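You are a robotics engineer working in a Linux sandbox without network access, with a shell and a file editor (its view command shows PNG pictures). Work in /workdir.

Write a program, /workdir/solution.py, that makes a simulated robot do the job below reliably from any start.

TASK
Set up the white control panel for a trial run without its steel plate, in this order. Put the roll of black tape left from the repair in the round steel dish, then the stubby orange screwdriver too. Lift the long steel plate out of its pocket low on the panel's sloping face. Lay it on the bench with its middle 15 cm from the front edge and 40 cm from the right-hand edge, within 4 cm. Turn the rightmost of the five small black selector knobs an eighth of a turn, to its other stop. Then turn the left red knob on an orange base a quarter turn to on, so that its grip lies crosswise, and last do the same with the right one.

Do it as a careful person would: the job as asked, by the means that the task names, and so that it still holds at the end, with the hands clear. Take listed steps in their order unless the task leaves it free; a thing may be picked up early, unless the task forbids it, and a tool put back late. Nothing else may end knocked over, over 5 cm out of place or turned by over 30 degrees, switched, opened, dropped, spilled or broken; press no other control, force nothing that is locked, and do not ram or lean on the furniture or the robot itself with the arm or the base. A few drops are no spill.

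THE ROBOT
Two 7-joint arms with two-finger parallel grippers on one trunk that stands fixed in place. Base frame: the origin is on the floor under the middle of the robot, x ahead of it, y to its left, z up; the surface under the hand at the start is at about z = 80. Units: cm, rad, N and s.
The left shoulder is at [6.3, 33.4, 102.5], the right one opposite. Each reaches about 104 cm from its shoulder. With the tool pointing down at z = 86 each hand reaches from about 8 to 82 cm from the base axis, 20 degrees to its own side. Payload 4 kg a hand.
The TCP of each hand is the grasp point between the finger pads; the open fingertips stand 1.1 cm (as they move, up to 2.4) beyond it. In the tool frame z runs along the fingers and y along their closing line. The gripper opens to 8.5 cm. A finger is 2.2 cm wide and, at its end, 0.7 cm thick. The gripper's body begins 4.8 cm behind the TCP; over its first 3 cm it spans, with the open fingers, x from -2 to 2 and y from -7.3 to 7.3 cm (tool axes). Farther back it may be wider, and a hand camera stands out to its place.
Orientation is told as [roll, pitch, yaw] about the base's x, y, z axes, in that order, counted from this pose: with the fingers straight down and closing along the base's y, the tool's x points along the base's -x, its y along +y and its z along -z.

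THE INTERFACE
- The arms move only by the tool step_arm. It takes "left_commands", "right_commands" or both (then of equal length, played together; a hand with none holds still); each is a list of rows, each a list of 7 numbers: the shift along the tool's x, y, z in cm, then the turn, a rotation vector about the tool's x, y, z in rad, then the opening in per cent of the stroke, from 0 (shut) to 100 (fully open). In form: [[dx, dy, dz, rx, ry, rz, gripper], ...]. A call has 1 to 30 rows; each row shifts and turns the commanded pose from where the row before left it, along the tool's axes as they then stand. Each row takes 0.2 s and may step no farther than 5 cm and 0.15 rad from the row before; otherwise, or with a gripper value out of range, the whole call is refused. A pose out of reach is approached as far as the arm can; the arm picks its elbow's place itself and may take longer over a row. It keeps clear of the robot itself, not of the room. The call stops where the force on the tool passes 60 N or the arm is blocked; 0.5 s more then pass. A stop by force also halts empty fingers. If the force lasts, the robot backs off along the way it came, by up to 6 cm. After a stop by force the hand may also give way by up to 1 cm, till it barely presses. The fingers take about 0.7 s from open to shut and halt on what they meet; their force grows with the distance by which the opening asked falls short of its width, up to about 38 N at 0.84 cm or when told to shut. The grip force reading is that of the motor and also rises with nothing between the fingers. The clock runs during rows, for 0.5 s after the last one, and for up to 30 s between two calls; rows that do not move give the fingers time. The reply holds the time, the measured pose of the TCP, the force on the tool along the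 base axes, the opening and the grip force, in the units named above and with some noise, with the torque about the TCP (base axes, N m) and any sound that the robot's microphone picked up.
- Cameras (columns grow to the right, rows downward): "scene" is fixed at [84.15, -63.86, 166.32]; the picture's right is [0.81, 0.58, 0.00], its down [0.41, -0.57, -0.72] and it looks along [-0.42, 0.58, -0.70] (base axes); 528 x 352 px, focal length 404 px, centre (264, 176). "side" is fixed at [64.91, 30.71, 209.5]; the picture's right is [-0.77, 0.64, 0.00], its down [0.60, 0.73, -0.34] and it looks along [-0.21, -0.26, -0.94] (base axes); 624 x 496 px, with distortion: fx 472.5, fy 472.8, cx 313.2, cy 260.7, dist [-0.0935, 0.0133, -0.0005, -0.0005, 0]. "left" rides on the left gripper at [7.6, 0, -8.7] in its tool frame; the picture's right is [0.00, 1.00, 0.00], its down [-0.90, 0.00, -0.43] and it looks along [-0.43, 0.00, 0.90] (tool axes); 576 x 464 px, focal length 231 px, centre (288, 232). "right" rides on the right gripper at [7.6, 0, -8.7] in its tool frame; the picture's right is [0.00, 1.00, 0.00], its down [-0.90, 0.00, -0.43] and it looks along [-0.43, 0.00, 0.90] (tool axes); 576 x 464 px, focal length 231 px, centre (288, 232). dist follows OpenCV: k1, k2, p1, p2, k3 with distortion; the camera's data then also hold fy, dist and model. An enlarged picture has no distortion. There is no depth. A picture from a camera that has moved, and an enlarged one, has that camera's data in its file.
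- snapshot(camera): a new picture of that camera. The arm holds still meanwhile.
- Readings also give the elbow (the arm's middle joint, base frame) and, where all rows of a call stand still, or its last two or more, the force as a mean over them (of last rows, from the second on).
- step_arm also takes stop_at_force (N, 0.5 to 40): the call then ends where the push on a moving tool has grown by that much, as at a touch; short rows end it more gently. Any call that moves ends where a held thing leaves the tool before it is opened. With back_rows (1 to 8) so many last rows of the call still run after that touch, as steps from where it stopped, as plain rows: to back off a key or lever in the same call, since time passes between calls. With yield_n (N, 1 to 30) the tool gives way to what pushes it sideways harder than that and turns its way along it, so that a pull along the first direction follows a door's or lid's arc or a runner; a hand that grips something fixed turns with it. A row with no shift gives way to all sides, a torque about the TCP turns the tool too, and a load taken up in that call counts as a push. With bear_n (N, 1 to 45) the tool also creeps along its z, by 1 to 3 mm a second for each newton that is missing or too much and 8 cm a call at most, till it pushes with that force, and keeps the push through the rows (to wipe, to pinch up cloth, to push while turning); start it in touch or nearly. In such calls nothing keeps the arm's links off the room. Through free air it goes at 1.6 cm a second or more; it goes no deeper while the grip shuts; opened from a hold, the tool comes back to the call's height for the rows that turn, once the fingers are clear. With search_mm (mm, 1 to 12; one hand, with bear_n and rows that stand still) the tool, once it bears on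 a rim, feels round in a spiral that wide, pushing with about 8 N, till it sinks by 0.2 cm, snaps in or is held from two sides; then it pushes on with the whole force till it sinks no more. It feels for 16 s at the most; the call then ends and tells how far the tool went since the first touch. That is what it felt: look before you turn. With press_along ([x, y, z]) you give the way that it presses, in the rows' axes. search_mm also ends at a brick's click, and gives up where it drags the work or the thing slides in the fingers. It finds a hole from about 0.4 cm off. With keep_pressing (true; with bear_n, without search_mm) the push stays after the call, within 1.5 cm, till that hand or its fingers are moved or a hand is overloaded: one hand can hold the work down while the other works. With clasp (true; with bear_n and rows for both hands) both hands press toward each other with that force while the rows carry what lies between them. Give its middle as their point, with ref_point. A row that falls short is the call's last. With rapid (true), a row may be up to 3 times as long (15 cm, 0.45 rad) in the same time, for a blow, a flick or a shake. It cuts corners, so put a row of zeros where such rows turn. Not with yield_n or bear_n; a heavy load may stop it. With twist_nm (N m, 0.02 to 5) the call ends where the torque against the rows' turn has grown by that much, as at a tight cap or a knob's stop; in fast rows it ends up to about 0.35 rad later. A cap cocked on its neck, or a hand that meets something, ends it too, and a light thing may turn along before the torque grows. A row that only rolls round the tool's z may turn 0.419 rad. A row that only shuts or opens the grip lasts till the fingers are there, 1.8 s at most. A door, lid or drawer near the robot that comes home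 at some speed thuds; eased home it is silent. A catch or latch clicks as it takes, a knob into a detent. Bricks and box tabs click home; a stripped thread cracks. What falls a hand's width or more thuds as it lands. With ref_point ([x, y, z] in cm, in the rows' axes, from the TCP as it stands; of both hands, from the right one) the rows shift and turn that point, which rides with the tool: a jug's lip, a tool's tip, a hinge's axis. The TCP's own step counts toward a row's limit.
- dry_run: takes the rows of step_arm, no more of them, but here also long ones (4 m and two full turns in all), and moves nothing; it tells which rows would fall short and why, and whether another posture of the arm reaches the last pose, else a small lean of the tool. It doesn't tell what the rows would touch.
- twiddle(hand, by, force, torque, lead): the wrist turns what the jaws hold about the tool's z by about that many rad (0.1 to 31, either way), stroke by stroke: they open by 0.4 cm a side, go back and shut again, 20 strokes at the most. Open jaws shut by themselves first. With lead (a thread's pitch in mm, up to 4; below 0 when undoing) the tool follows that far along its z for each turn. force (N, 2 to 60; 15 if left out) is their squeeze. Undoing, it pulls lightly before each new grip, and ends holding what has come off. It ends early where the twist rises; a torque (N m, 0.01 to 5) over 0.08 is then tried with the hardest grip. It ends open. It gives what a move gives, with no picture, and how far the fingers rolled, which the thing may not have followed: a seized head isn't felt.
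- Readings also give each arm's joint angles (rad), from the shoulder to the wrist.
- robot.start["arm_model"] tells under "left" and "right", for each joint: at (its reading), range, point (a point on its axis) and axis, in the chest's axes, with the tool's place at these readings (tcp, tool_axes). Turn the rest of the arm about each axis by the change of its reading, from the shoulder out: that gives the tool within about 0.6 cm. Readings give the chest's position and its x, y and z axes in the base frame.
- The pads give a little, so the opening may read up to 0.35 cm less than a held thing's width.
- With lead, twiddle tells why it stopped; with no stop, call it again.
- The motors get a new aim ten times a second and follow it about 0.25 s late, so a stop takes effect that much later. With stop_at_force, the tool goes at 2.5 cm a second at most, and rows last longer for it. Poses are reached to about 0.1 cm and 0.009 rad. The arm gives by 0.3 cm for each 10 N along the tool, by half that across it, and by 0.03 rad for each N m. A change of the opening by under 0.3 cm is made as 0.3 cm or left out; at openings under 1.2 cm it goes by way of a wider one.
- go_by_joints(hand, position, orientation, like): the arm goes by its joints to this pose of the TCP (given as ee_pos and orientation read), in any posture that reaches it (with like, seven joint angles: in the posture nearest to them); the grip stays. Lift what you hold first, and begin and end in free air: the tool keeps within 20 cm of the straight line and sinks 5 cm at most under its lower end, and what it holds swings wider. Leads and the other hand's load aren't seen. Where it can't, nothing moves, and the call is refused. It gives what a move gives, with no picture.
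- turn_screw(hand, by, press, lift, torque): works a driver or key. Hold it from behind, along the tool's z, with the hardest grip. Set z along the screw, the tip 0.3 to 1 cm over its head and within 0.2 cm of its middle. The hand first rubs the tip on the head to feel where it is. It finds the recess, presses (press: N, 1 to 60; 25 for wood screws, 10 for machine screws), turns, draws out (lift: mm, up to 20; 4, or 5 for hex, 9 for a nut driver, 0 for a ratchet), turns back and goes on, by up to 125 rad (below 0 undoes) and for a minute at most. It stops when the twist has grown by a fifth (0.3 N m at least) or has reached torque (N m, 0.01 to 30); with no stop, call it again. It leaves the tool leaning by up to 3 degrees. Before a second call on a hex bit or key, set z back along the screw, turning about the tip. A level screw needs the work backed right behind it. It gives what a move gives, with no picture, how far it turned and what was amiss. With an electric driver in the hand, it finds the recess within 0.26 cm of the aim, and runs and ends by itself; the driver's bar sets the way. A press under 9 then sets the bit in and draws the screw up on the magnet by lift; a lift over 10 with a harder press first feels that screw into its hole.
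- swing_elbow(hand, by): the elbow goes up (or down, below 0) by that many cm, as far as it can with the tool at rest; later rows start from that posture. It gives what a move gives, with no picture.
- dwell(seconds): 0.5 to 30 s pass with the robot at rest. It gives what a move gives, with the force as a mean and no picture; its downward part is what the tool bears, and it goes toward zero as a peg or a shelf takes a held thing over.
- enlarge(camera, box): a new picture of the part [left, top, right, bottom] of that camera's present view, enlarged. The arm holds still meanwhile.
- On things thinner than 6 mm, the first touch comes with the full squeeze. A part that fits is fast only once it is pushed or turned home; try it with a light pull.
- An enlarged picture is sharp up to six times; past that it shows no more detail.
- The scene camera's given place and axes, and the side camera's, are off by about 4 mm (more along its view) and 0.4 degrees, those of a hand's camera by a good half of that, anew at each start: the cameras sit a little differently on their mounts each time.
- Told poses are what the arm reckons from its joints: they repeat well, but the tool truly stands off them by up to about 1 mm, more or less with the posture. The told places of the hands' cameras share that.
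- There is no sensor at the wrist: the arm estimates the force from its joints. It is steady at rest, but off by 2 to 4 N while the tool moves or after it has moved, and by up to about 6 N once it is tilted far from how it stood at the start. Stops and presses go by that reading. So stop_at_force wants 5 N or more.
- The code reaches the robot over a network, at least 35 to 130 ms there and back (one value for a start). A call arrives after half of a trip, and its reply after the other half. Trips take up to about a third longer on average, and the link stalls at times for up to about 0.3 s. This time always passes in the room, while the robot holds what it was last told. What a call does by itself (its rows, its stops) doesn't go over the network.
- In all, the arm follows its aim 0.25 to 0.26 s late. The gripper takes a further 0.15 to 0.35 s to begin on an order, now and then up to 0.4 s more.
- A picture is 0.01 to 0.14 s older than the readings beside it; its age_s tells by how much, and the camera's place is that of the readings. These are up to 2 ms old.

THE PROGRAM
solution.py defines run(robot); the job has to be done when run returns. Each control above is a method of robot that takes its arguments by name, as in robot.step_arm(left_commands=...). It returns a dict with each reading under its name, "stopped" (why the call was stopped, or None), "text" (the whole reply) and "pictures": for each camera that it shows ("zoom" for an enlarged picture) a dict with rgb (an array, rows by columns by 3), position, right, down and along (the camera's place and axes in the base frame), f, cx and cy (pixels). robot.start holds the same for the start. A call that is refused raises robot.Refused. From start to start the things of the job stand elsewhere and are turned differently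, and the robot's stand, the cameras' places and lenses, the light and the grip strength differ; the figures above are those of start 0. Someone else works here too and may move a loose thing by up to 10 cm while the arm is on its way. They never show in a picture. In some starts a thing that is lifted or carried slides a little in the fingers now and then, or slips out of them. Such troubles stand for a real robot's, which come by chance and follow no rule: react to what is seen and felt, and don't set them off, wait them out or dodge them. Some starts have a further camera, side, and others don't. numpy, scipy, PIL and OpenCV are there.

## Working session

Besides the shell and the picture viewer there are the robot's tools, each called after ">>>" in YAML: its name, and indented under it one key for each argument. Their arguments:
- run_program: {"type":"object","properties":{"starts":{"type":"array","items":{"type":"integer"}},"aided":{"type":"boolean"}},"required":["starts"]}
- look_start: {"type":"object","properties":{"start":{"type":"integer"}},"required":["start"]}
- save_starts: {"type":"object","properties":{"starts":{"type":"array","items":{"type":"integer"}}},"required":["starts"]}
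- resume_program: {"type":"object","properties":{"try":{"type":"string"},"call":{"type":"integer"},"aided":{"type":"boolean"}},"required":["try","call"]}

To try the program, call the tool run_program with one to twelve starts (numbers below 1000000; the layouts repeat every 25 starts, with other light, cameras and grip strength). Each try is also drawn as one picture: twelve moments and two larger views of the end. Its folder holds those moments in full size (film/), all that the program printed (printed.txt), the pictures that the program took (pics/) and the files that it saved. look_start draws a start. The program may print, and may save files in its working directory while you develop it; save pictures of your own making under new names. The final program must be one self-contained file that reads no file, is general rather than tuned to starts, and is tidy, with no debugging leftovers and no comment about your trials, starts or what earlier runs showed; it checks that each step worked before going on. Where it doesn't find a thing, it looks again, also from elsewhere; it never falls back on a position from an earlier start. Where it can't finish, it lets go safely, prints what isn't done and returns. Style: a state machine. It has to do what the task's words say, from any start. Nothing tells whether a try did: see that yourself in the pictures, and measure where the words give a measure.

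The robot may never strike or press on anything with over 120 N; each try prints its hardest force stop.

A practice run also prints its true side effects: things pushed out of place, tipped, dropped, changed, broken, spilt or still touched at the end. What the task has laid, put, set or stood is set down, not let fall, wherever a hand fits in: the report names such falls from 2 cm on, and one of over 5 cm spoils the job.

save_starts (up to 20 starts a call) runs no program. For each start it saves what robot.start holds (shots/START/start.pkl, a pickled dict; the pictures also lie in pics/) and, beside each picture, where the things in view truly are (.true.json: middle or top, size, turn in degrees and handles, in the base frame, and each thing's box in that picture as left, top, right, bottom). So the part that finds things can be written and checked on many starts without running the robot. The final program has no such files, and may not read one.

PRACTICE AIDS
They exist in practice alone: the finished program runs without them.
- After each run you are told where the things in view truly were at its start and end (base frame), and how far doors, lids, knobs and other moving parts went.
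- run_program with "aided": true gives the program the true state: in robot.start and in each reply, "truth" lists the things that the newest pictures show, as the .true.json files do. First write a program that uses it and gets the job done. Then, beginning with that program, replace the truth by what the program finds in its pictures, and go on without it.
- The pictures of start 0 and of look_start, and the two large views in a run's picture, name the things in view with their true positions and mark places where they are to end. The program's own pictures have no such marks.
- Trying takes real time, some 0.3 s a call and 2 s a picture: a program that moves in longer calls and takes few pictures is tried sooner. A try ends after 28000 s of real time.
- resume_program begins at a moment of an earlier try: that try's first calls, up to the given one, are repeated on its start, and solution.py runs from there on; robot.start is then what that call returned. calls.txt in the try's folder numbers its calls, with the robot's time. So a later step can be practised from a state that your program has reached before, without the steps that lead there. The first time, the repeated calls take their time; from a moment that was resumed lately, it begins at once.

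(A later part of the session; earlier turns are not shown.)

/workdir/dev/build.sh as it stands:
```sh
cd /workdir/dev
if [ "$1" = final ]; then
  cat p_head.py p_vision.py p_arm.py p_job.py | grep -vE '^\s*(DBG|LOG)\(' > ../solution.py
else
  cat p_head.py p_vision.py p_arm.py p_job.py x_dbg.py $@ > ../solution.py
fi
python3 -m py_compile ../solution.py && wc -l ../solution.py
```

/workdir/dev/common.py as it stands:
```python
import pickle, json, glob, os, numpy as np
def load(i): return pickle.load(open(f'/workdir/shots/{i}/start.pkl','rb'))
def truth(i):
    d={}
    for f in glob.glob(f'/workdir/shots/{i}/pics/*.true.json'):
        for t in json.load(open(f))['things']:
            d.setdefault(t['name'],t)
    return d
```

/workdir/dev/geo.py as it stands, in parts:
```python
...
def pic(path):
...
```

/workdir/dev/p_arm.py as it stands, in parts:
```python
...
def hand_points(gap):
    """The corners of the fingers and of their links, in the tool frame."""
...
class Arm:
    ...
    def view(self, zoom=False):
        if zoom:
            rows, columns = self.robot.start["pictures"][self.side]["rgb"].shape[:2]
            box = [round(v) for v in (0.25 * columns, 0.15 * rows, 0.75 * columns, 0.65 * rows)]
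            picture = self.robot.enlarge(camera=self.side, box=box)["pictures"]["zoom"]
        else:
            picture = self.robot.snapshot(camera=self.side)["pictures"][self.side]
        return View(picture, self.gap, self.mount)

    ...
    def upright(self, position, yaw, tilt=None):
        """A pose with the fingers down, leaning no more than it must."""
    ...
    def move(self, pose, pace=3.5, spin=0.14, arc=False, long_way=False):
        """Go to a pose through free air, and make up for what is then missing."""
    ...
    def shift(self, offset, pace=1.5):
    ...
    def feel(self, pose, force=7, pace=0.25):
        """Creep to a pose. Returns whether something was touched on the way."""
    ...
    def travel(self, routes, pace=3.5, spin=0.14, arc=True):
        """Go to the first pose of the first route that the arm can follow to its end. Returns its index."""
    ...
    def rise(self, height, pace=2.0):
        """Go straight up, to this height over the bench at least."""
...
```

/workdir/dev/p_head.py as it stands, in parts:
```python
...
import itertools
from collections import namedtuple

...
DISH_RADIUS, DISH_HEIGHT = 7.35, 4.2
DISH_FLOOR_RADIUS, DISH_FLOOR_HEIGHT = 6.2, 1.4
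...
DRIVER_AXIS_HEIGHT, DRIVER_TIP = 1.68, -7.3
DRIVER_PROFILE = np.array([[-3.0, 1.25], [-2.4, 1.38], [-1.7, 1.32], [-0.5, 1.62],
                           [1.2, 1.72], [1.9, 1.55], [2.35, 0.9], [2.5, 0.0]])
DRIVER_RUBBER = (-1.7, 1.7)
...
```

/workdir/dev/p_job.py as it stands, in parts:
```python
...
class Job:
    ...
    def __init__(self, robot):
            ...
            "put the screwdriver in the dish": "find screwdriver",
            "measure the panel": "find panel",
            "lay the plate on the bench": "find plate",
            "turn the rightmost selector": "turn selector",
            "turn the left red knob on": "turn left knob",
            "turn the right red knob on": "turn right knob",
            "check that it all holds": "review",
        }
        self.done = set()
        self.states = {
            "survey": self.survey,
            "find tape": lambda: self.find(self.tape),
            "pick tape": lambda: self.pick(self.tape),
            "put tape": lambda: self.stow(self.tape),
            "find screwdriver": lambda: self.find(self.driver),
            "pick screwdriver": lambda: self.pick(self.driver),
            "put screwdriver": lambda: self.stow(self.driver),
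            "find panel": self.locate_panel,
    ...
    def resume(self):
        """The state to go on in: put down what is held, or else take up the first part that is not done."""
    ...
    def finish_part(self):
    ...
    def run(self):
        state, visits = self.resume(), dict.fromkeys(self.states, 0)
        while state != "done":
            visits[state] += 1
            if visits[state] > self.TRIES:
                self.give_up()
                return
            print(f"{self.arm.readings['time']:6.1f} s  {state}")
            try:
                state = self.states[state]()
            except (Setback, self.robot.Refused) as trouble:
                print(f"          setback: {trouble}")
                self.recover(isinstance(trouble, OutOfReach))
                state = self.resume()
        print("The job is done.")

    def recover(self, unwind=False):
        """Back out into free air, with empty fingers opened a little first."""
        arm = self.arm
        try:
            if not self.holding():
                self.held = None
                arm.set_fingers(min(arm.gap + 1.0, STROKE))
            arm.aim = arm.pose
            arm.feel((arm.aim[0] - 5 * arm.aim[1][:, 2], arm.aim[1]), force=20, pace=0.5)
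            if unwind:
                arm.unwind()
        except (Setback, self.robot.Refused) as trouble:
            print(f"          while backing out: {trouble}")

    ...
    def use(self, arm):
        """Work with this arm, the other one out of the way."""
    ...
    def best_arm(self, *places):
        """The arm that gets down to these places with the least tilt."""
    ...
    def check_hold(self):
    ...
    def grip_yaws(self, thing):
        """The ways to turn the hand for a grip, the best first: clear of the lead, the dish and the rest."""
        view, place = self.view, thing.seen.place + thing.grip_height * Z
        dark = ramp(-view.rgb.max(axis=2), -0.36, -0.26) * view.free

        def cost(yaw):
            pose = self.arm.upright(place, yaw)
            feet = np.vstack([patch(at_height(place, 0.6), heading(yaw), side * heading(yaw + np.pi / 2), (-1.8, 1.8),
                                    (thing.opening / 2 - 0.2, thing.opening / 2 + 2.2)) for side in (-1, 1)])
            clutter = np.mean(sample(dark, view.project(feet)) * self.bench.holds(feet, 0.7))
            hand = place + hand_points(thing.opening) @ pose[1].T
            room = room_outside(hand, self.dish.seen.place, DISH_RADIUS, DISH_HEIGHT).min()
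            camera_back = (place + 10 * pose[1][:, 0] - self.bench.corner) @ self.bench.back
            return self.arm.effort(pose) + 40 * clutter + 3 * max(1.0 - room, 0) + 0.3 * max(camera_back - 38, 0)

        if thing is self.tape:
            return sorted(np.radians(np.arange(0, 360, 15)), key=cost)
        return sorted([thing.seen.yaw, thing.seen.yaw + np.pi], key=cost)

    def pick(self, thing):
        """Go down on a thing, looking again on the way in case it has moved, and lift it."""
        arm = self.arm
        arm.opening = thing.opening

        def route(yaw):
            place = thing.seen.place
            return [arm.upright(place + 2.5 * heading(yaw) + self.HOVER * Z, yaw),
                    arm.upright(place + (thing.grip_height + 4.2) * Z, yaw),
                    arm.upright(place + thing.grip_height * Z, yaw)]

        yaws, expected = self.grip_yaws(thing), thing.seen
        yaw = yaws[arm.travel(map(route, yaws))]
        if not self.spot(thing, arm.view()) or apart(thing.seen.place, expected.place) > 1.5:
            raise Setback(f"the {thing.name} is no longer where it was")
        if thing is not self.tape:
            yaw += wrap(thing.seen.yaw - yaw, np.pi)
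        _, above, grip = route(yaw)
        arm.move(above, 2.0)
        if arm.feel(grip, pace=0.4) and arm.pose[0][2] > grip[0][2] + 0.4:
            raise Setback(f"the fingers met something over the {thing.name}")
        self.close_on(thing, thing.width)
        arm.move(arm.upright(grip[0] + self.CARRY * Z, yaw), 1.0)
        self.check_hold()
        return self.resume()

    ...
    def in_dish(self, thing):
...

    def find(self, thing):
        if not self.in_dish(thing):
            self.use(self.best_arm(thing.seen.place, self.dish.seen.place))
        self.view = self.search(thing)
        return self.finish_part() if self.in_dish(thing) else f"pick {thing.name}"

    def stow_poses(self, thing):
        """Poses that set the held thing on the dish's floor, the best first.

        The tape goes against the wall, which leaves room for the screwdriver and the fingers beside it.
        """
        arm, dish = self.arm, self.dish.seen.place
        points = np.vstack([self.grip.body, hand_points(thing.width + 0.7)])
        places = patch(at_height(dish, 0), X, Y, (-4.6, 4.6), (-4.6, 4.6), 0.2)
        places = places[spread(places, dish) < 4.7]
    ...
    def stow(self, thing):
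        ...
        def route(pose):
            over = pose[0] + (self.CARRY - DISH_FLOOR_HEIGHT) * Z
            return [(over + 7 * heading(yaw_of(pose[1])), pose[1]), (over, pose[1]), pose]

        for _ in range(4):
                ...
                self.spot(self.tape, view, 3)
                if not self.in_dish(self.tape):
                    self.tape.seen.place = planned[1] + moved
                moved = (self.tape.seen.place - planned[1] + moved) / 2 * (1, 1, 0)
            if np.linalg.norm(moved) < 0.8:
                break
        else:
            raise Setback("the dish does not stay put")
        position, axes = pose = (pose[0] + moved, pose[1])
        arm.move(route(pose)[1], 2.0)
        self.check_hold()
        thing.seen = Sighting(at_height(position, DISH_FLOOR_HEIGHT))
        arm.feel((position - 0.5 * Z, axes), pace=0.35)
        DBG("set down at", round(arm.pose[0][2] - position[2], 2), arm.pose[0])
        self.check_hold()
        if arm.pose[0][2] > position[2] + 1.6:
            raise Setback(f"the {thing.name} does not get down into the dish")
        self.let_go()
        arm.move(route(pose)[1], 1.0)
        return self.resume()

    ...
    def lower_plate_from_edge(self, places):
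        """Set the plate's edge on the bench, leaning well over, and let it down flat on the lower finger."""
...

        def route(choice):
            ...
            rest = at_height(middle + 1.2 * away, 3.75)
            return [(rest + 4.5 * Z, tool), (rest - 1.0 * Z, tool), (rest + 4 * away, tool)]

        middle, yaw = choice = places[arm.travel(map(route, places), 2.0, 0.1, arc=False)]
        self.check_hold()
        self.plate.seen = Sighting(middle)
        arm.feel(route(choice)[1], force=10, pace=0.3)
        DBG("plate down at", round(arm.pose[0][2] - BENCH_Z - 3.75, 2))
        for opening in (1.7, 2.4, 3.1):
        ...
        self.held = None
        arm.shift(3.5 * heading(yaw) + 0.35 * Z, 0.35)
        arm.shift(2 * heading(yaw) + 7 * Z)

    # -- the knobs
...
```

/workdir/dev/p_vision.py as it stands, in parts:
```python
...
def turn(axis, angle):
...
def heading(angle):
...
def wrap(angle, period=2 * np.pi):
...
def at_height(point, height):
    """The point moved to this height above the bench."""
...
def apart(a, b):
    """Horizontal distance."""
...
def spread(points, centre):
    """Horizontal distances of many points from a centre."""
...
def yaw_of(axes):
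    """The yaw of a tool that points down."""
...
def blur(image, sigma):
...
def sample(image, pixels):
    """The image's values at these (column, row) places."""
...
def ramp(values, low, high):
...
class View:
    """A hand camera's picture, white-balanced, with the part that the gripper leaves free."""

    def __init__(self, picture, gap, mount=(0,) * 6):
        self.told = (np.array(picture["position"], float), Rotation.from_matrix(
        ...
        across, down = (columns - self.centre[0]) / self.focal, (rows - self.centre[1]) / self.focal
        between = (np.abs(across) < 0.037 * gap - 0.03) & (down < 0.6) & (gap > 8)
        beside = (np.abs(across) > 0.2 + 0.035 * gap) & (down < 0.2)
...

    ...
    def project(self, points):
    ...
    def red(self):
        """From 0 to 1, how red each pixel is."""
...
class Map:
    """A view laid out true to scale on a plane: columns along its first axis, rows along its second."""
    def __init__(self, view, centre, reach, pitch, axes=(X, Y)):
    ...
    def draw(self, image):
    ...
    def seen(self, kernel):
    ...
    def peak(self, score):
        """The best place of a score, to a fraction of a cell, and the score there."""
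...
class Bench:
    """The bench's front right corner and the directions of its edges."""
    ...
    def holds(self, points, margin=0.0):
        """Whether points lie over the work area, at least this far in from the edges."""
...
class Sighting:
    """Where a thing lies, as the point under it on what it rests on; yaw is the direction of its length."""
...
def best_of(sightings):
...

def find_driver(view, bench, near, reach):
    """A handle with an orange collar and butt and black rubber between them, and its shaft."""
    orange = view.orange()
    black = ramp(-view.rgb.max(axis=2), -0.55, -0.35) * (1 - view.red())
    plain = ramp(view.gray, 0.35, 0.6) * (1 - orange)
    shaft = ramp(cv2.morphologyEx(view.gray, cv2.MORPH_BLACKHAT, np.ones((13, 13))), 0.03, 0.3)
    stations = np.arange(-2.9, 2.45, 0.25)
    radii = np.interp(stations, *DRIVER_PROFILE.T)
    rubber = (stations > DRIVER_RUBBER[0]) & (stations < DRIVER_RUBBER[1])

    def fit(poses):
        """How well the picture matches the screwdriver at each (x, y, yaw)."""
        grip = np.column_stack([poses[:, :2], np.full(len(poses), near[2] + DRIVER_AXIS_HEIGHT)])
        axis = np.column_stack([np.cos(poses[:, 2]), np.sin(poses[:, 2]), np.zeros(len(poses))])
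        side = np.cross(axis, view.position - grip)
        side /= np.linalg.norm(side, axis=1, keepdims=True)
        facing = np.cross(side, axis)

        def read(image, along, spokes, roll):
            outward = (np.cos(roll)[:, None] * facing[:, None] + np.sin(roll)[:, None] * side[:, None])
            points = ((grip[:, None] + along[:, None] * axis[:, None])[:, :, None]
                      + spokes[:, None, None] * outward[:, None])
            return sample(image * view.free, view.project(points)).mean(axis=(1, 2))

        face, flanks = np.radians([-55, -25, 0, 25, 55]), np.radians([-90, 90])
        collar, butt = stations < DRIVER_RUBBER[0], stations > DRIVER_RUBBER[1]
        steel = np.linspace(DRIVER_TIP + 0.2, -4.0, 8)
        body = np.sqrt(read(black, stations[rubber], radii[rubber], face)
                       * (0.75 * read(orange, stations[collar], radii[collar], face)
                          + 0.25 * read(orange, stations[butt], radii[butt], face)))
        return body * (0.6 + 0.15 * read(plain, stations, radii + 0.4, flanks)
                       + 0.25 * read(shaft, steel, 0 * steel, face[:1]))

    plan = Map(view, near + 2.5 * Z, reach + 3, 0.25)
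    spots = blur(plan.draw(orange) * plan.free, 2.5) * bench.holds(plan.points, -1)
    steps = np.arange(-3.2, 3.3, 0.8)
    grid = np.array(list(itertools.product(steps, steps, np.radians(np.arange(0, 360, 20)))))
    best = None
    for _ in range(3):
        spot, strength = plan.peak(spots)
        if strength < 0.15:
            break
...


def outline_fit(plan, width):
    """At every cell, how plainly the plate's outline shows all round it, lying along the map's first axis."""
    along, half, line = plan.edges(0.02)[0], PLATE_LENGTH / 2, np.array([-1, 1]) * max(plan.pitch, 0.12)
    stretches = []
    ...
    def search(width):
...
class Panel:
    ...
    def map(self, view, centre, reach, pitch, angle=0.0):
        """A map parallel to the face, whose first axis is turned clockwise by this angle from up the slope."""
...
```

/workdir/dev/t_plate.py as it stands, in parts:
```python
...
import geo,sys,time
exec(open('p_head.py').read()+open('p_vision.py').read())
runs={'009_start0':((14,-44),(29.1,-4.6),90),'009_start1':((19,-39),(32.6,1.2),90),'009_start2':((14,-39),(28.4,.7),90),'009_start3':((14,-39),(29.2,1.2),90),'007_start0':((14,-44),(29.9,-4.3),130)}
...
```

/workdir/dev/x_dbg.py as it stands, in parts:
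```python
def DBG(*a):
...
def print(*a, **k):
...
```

View /tmp/m.png

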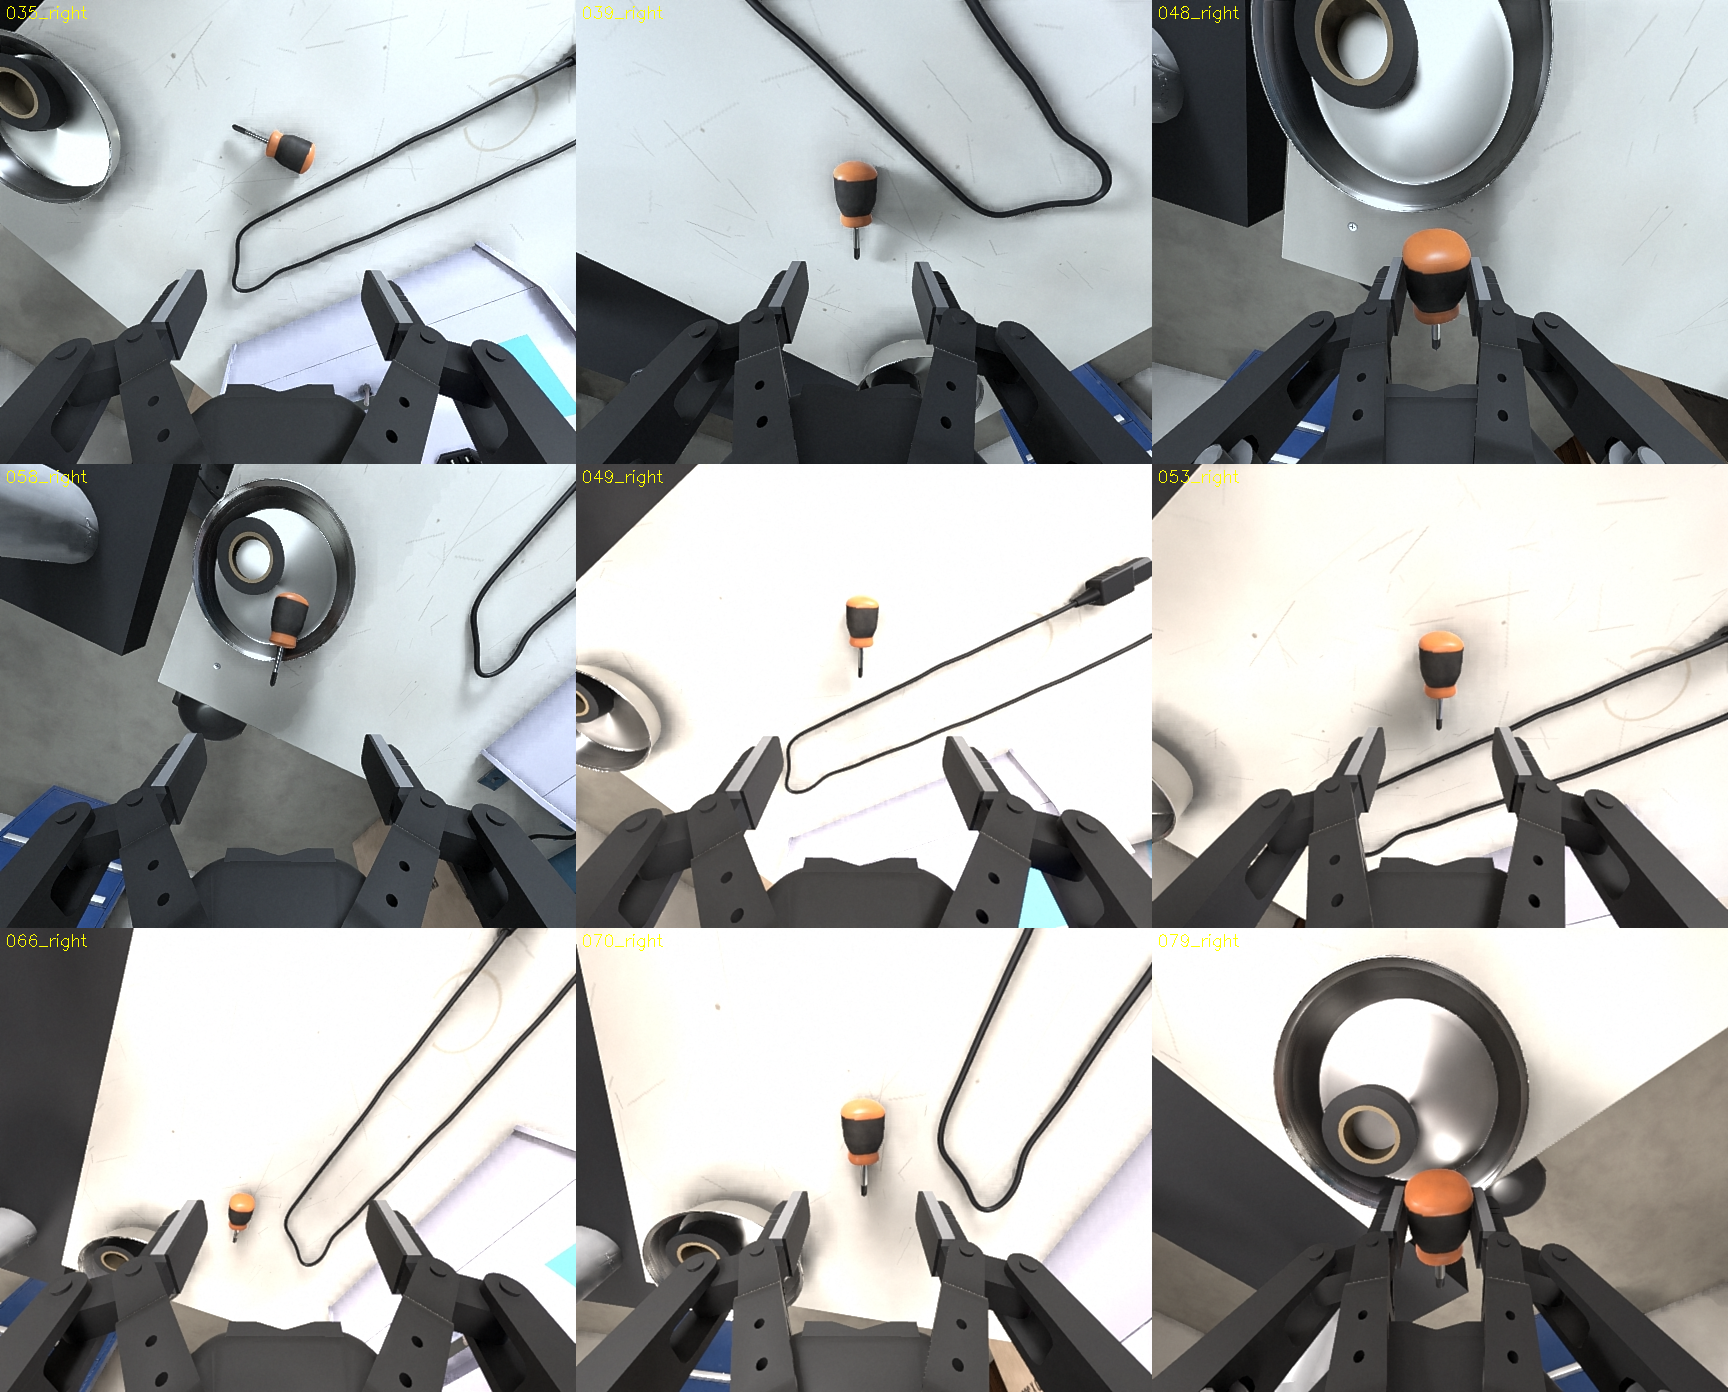

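```bash
cd /workdir/dev && python3 - <<'E'
s=open('p_vision.py').read()
s=s.replace("def __init__(self, picture, gap, mount=(0,) * 6):","def __init__(self, picture, gap, empty=True, mount=(0,) * 6):")
s=s.replace("& (down < 0.6) & (gap > 8)","& (down < 0.6) & empty")
old=s[s.index('def find_driver('):s.index('def outline_fit(')]
new='''def find_driver(view, bench, near, reach):
    """A handle with an orange collar and butt and black rubber between them; the shaft tells its two ends apart."""
    orange = view.orange() * view.free
    black = ramp(-view.rgb.max(axis=2), -0.55, -0.35) * (1 - view.red()) * view.free
    plain = ramp(view.gray, 0.35, 0.6) * (1 - orange)
    shade = np.log(blur(view.gray, 0.7) + 0.15)
    stations = np.arange(-2.9, 2.45, 0.25)
    radii = np.interp(stations, *DRIVER_PROFILE.T)
    collar, butt = stations < DRIVER_RUBBER[0], stations > DRIVER_RUBBER[1]
    rubber = ~collar & ~butt
    face, flanks = np.radians([-55, -25, 0, 25, 55]), np.radians([-90, 90])

    def read(image, poses, along, spokes, rolls):
        """The image's values on rings about the screwdriver's axis, for each pose (x, y, yaw)."""
        grip = np.column_stack([poses[:, :2], np.full(len(poses), near[2] + DRIVER_AXIS_HEIGHT)])
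        axis = np.column_stack([np.cos(poses[:, 2]), np.sin(poses[:, 2]), np.zeros(len(poses))])
        side = np.cross(axis, view.position - grip)
        side /= np.linalg.norm(side, axis=1, keepdims=True)
        outward = np.cos(rolls)[:, None] * np.cross(side, axis)[:, None] + np.sin(rolls)[:, None] * side[:, None]
        centres = grip[:, None] + along[:, None] * axis[:, None]
        return sample(image, view.project(centres[:, :, None] + spokes[:, None, None] * outward[:, None]))

    def handle_fit(poses):
        def mean(image, part):
            return read(image, poses, stations[part], radii[part], face).mean(axis=(1, 2))

        round_it = read(plain, poses, stations, radii + 0.4, flanks).mean(axis=(1, 2))
        return np.sqrt(mean(black, rubber) * (mean(orange, collar) + mean(orange, butt)) / 2) * (0.7 + 0.3 * round_it)

    def shaft_fit(poses):
        steel = np.linspace(DRIVER_TIP + 0.4, -3.9, 8)
        line = read(shade, poses, steel, np.full(8, 0.1), flanks).mean(axis=2, keepdims=True)
        return ramp((read(shade, poses, steel, np.full(8, 0.75), flanks) - line).min(axis=2), 0.05, 0.5).mean(axis=1)

    def fit(poses):
        return handle_fit(poses) * (0.6 + 0.4 * shaft_fit(poses))

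    plan = Map(view, near + 2.5 * Z, reach + 3, 0.25)
    spots = blur(plan.draw(orange), 2.5) * bench.holds(plan.points, -1)
    steps = np.arange(-3.2, 3.3, 0.8)
    grid = np.array(list(itertools.product(steps, steps, np.radians(np.arange(0, 360, 15)))))
    found = []
    for _ in range(3):
        spot, strength = plan.peak(spots)
        if strength < 0.15:
            break
        spots = spots * (spread(plan.points, spot) > 3)
        poses = grid + [spot[0], spot[1], 0]
        scores = handle_fit(poses)
        one_way = np.cos(poses[:, 2] - poses[np.argmax(scores), 2]) > 0
        for half in (one_way, ~one_way):
            poses_near = poses[np.argmax(scores * half)] + grid_fine
            pose = poses_near[np.argmax(fit(poses_near))]
            result = minimize(lambda p: -fit(p[None])[0], pose, method="Nelder-Mead", options=dict(
                initial_simplex=np.vstack([pose, pose + np.diag([0.2, 0.2, 0.05])]), xatol=0.01, fatol=1e-3))
            found.append(Sighting(np.append(result.x[:2], near[2]), -result.fun, wrap(result.x[2])))
    find_driver.all = found
    best = best_of(found)
    return best if best and best.score > 0.35 else None


'''
new=new.replace("    found = []\n","    grid_fine = np.array(list(itertools.product(*[np.arange(-0.6, 0.7, 0.2)] * 2, np.radians(np.arange(-15, 16, 3)))))\n    found = []\n")
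s=s.replace(old,new)
open('p_vision.py','w').write(s)
s=open('p_arm.py').read()
s=s.replace("View(picture, self.gap, self.mount)","View(picture, self.gap, self.opening > 0, self.mount)")
open('p_arm.py','w').write(s)
E
cat > t_drv.py <<'E'
from common import *
import geo,sys,time,re
exec(open('p_head.py').read()+open('p_vision.py').read())
if len(sys.argv)>1: exec(sys.argv[1])
cases=[]
for i in range(25):
    for c in('right','left'): cases.append((i,f'/workdir/shots/{i}/pics/000_{c}.png',8.5))
for r in sorted(glob.glob('/workdir/runs/009*')+glob.glob('/workdir/runs/010*')):
    i=int(r.split('start')[1])
    fs=[f for f in sorted(glob.glob(r+'/pics/*.png')) if re.search('right|left',f)][4:]
    t=truth(i)['stubby screwdriver']
    for k,f in enumerate(fs):
        c=geo.pic(f)
        if c['position'][2]<103 and apart(c['position'],t['handles'][0])<9 and k>2:
            cases+= [(i,fs[k-1],8.5),(i,f,6.0)]; break
E=[];M=[];S=[]
for i,f,gap in cases:
    t=truth(i); top=t['bench front strip']['top']; b=Bench(np.array([top[0]-13,top[1]-56,80.]),0)
    t=t['stubby screwdriver']; yaw=np.radians(t['yaw']+180); h=np.array(t['handles'][0])
    v=View(geo.pic(f),gap); t0=time.time()
    s=find_driver(v,b,at_height(h,0),12)
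    right=best_of(x for x in find_driver.all if np.cos(x.yaw-yaw)>0); wrong=best_of(x for x in find_driver.all if np.cos(x.yaw-yaw)<=0)
    e=turn(Z,-yaw)@(right.place-h); m=right.score/wrong.score
    near='runs' in f
    if near or m<1.15: print(f[9:],'%.2f %.2f'%(right.score,m),e[:2].round(2),round(np.degrees(wrap(right.yaw-yaw))),round(time.time()-t0,1))
    M.append(m);S.append(right.score)
    if near:E.append(e[:2])
print('margin',np.sort(M)[:6].round(2),'score',np.sort(S)[:6].round(2),'err',np.mean(E,0).round(2),np.std(E,0).round(2))
E
python3 t_drv.py
```

```text
shots/4/pics/000_left.png 0.38 1.11 [-0.85 -0.04] -5 0.4
shots/12/pics/000_right.png 0.35 0.98 [-0.24 -0.01] -3 0.2
shots/12/pics/000_left.png 0.36 1.15 [-0.7   0.05] -1 0.4
shots/14/pics/000_right.png 0.38 1.09 [-0.3 -0.6] 2 0.2
runs/009_start0/pics/042_right.png 0.57 1.42 [-0.55 -0.19] -1 0.5
runs/009_start0/pics/046_right.png 0.62 1.50 [-0.36  0.1 ] 0 0.7
runs/009_start1/pics/034_right.png 0.66 1.53 [-0.65 -0.03] -1 0.6
runs/009_start1/pics/038_right.png 0.67 1.59 [-0.52 -0.06] -1 0.6
runs/009_start2/pics/034_right.png 0.61 1.30 [-0.68 -0.36] -1 0.6
runs/009_start2/pics/038_right.png 0.67 1.37 [-0.73 -0.35] -1 0.6
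runs/009_start3/pics/038_right.png 0.62 1.55 [-0.48  0.01] 0 0.4
runs/009_start3/pics/041_right.png 0.65 1.58 [-0.46  0.2 ] 1 0.5
runs/010_start10/pics/040_left.png 0.60 1.34 [-0.87  0.1 ] 0 0.5
runs/010_start10/pics/044_left.png 0.59 1.35 [-0.76  0.16] 0 0.7
runs/010_start11/pics/035_right.png 0.62 1.51 [-0.27 -0.28] -1 0.6
runs/010_start11/pics/038_right.png 0.63 1.50 [-0.28 -0.06] 1 0.6
runs/010_start4/pics/035_right.png 0.66 1.43 [-0.65 -0.38] -3 0.5
runs/010_start4/pics/039_right.png 0.60 1.28 [-0.61  0.11] -1 0.5
runs/010_start5/pics/040_left.png 0.54 1.41 [-0.76  0.05] -1 0.4
runs/010_start5/pics/044_left.png 0.59 1.48 [-0.53 -0.26] -1 0.6
runs/010_start6/pics/034_left.png 0.58 1.39 [-0.28 -0.02] 1 0.6
runs/010_start6/pics/038_left.png 0.52 1.42 [-0.13  0.15] -2 0.5
runs/010_start7/pics/049_right.png 0.55 1.54 [0.04 0.11] 0 0.4
runs/010_start7/pics/053_right.png 0.61 1.42 [-0.18  0.14] -1 0.4
runs/010_start8/pics/035_right.png 0.54 1.39 [-0.55  0.19] 2 0.4
runs/010_start8/pics/039_right.png 0.58 1.38 [-0.49 -0.09] 1 0.4
runs/010_start9/pics/034_right.png 0.59 1.42 [-0.62 -0.01] -1 0.4
runs/010_start9/pics/038_right.png 0.56 1.42 [-0.28  0.08] 0 0.4
margin [0.98 1.09 1.11 1.15 1.15 1.16] score [0.35 0.36 0.38 0.38 0.38 0.41] err [-0.49 -0.03] [0.22 0.18]
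```

```bash
cd /workdir/dev && cat > t_drv2.py <<'E'
from common import *
import geo,cv2
exec(open('p_head.py').read()+open('p_vision.py').read())
ims=[]
for r,n in (('009_start0','042_right'),('009_start1','034_right'),('009_start3','038_right'),('010_start11','035_right'),('010_start4','035_right'),('010_start6','034_left'),('010_start7','049_right'),('010_start9','034_right'),('009_start1','038_right'),('010_start4','039_right')):
    i=int(r.split('start')[1]); t=truth(i)['stubby screwdriver']; yaw=np.radians(t['yaw']+180); h=np.array(t['handles'][0])
    c=geo.pic(f'/workdir/runs/{r}/pics/{n}.png')
    ims.append(geo.grid(c,at_height(h,1.68),heading(yaw),heading(yaw+np.pi/2),(-9,4),(-3,3),45,str((turn(Z,-yaw)@(c['position']-h)).round())))
print(t)
cv2.imwrite('/tmp/m.png',np.vstack([np.hstack(ims[i:i+2]) for i in range(0,10,2)]))
E
python3 t_drv2.py
```

```text
{'name': 'stubby screwdriver', 'centre': [44.9, -7.1, 81.6], 'size': [9.5, 3.6, 3.3], 'yaw': -141.0, 'tilt': 0, 'foot_top_z': [80.0, 83.3], 'handles': [[46.9, -5.5, 81.6]], 'box': [285, 275, 315, 286]}
```

View /tmp/m.png

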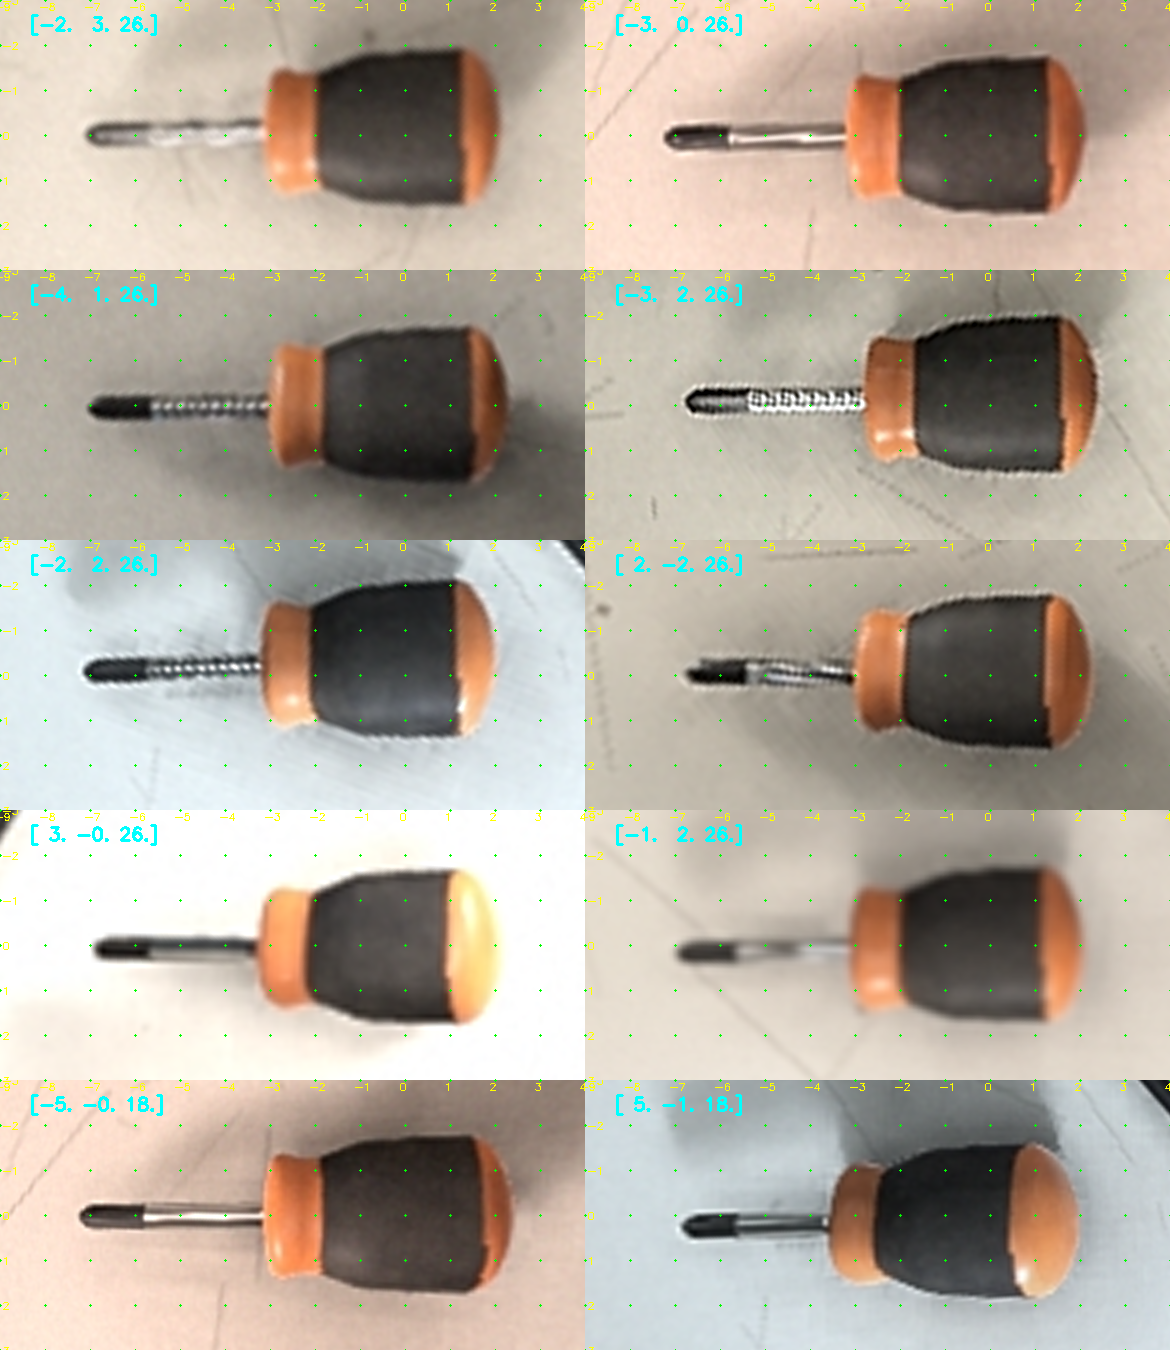

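```bash
cd /workdir/dev && python3 - <<'E'
s=open('p_head.py').read()
old=s[s.index('DRIVER_PROFILE ='):s.index('PLATE_LENGTH')]
s=s.replace(old,'''DRIVER_PROFILE = np.array([[-3.1, 1.1], [-2.75, 1.35], [-1.95, 1.25], [-1.0, 1.58], [0.2, 1.69],
                           [1.25, 1.72], [1.8, 1.35], [2.2, 0.0]])
DRIVER_RUBBER = (-1.92, 1.25)
''')
open('p_head.py','w').write(s)
s=open('p_vision.py').read()
s=s.replace("stations = np.arange(-2.9, 2.45, 0.25)","stations = np.arange(-3.0, 2.1, 0.2)")
s=s.replace("steel = np.linspace(DRIVER_TIP + 0.4, -3.9, 8)","steel = np.linspace(DRIVER_TIP + 0.6, -3.9, 8)")
open('p_vision.py','w').write(s)
E
python3 t_drv.py | tail -22; cd ..; grep -n "" runs/010_start9/calls.txt | sed -n 74,92p | tr '\n' ';'
```

```text
runs/009_start1/pics/038_right.png 0.74 1.76 [-0.15 -0.04] -1 0.6
runs/009_start2/pics/034_right.png 0.69 1.46 [-0.32 -0.36] 0 0.5
runs/009_start2/pics/038_right.png 0.72 1.46 [-0.36 -0.35] -1 0.5
runs/009_start3/pics/038_right.png 0.68 1.59 [-0.14  0.02] 0 0.4
runs/009_start3/pics/041_right.png 0.71 1.73 [-0.06  0.13] 0 0.4
runs/010_start10/pics/040_left.png 0.74 1.54 [-0.45  0.12] 1 0.5
runs/010_start10/pics/044_left.png 0.67 1.52 [-0.45  0.17] 0 0.6
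runs/010_start11/pics/035_right.png 0.70 1.63 [ 0.08 -0.24] 0 0.6
runs/010_start11/pics/038_right.png 0.69 1.68 [ 0.04 -0.1 ] 2 0.5
runs/010_start4/pics/035_right.png 0.77 1.62 [-0.29 -0.37] -3 0.4
runs/010_start4/pics/039_right.png 0.73 1.56 [-0.17  0.  ] -3 0.6
runs/010_start5/pics/040_left.png 0.63 1.48 [-0.43  0.02] -1 0.6
runs/010_start5/pics/044_left.png 0.70 1.64 [-0.11 -0.27] -1 0.5
runs/010_start6/pics/034_left.png 0.68 1.51 [ 0.06 -0.08] 0 0.5
runs/010_start6/pics/038_left.png 0.60 1.50 [0.07 0.11] -3 0.4
runs/010_start7/pics/049_right.png 0.63 1.69 [0.08 0.1 ] 1 0.5
runs/010_start7/pics/053_right.png 0.72 1.57 [0.04 0.21] 0 0.5
runs/010_start8/pics/035_right.png 0.61 1.50 [-0.12  0.17] 2 0.4
runs/010_start8/pics/039_right.png 0.66 1.52 [-0.11 -0.03] -1 0.5
runs/010_start9/pics/034_right.png 0.70 1.63 [-0.2  -0.04] -1 0.5
runs/010_start9/pics/038_right.png 0.67 1.62 [0.05 0.01] -1 0.5
margin [1.14 1.2  1.23 1.24 1.25 1.26] score [0.41 0.42 0.42 0.43 0.43 0.43] err [-0.14 -0.04] [0.17 0.17]
74:74 117.9 s step_arm;75:75 120.8 s step_arm;76:76 122.2 s step_arm;77:77 123.2 s step_arm;78:78 124.0 s step_arm;79:79 125.2 s step_arm;80:80 126.1 s step_arm;81:81 126.2 s dry_run;82:82 128.7 s step_arm;83:83 129.6 s step_arm;84:84 129.7 s snapshot;85:85 130.3 s dry_run;86:86 134.7 s step_arm;87:87 134.8 s dry_run;88:88 136.4 s step_arm;89:89 136.5 s enlarge;90:90 137.8 s step_arm;91:91 140.2 s step_arm;92:92 141.6 s step_arm;
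```

```bash
cd /workdir/dev && python3 - <<'E'
s=open('p_job.py').read()
s=s.replace('''            over = pose[0] + (self.CARRY - DISH_FLOOR_HEIGHT) * Z
            return [(over + 7 * heading(yaw_of(pose[1])), pose[1]), (over, pose[1]), pose]
''','''            position, axes = pose
            over = position + (self.CARRY - DISH_FLOOR_HEIGHT) * Z
            lookout = np.append(self.dish.seen.place[:2], over[2]) - 5.5 * axes[:, 0] * (1, 1, 0)
            return [(lookout, axes), (over, axes), pose]
''')
s=s.replace('''            return [(rest + 4.5 * Z, tool), (rest - 1.0 * Z, tool), (rest + 4 * away, tool)]

        middle, yaw = choice = places[arm.travel(map(route, places), 2.0, 0.1, arc=False)]
        self.check_hold()
        self.plate.seen = Sighting(middle)
        arm.feel(route(choice)[1], force=10, pace=0.3)
''','''            return [(rest + 4.5 * Z, tool), (rest - 1.0 * Z, tool), (rest + 3.5 * away, tool)]

        middle, yaw = choice = places[arm.travel(map(route, places), 2.0, 0.1, arc=False)]
        self.check_hold()
        self.plate.seen = Sighting(middle)
        arm.feel(route(choice)[1], force=10, pace=0.3)
''')
s=s.replace('''        arm.shift(3.5 * heading(yaw) + 0.35 * Z, 0.35)
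        arm.shift(2 * heading(yaw) + 7 * Z)
''','''        arm.shift(3.5 * heading(yaw) + 0.35 * Z, 0.35)
        arm.rise(self.HOVER, 1.2)
''')
old=s[s.index('    def find(self, thing):'):s.index('    def stow_poses(')]
new='''    def on_rim(self, thing):
        tip = thing.seen.place + DRIVER_TIP * heading(thing.seen.yaw)
        return thing is self.driver and apart(tip, self.dish.seen.place) > DISH_RADIUS + 0.4

    def find(self, thing):
        """Look where the thing is; it has to be picked up unless it lies well inside the dish."""
        if not self.in_dish(thing):
            self.use(self.best_arm(thing.seen.place, self.dish.seen.place))
        self.view = self.search(thing)
        if self.in_dish(thing) and not (self.on_rim(thing) and self.visits[f"pick {thing.name}"] < 4):
            return self.finish_part()
        return f"pick {thing.name}"

'''
s=s.replace(old,new)
s=s.replace('''        state, visits = self.resume(), dict.fromkeys(self.states, 0)
        while state != "done":
            visits[state] += 1
            if visits[state] > self.TRIES:''','''        state = self.resume()
        while state != "done":
            self.visits[state] += 1
            if self.visits[state] > self.TRIES:''')
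s=s.replace("        self.done = set()\n","        self.done, self.visits = set(), Counter()\n")
s=s.replace('''        arm = self.arm
        arm.opening = thing.opening

        def route(yaw):''','''        arm = self.arm
        arm.opening = thing.width + 1.2 if self.in_dish(thing) else thing.opening

        def route(yaw):''')
s=s.replace("(thing.opening / 2 - 0.2, thing.opening / 2 + 2.2)","(opening / 2 - 0.2, opening / 2 + 2.2)").replace("hand_points(thing.opening)","hand_points(opening)")
s=s.replace("view, place = self.view, thing.seen.place + thing.grip_height * Z","view, opening, place = self.view, self.arm.opening, thing.seen.place + thing.grip_height * Z")
s=s.replace("arm.move(arm.upright(grip[0] + self.CARRY * Z, yaw), 1.0)","arm.move(arm.upright(at_height(grip[0], thing.grip_height + self.CARRY), yaw), 1.0)")
open('p_job.py','w').write(s)
s=open('p_head.py').read()
s=s.replace("from collections import namedtuple","from collections import Counter, namedtuple")
open('p_head.py','w').write(s)
s=open('p_vision.py').read()
s=s.replace("    find_driver.all = found\n","    DBG('drv', [round(x.score, 2) for x in found])\n")
open('p_vision.py','w').write(s)
E
sed -i 's/^exec(open(.p_head.py.).read()+open(.p_vision.py.).read())/DBG=LOG=lambda *a:None\n&/' t_*.py
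sh build.sh
```

```text
1359 ../solution.py
```

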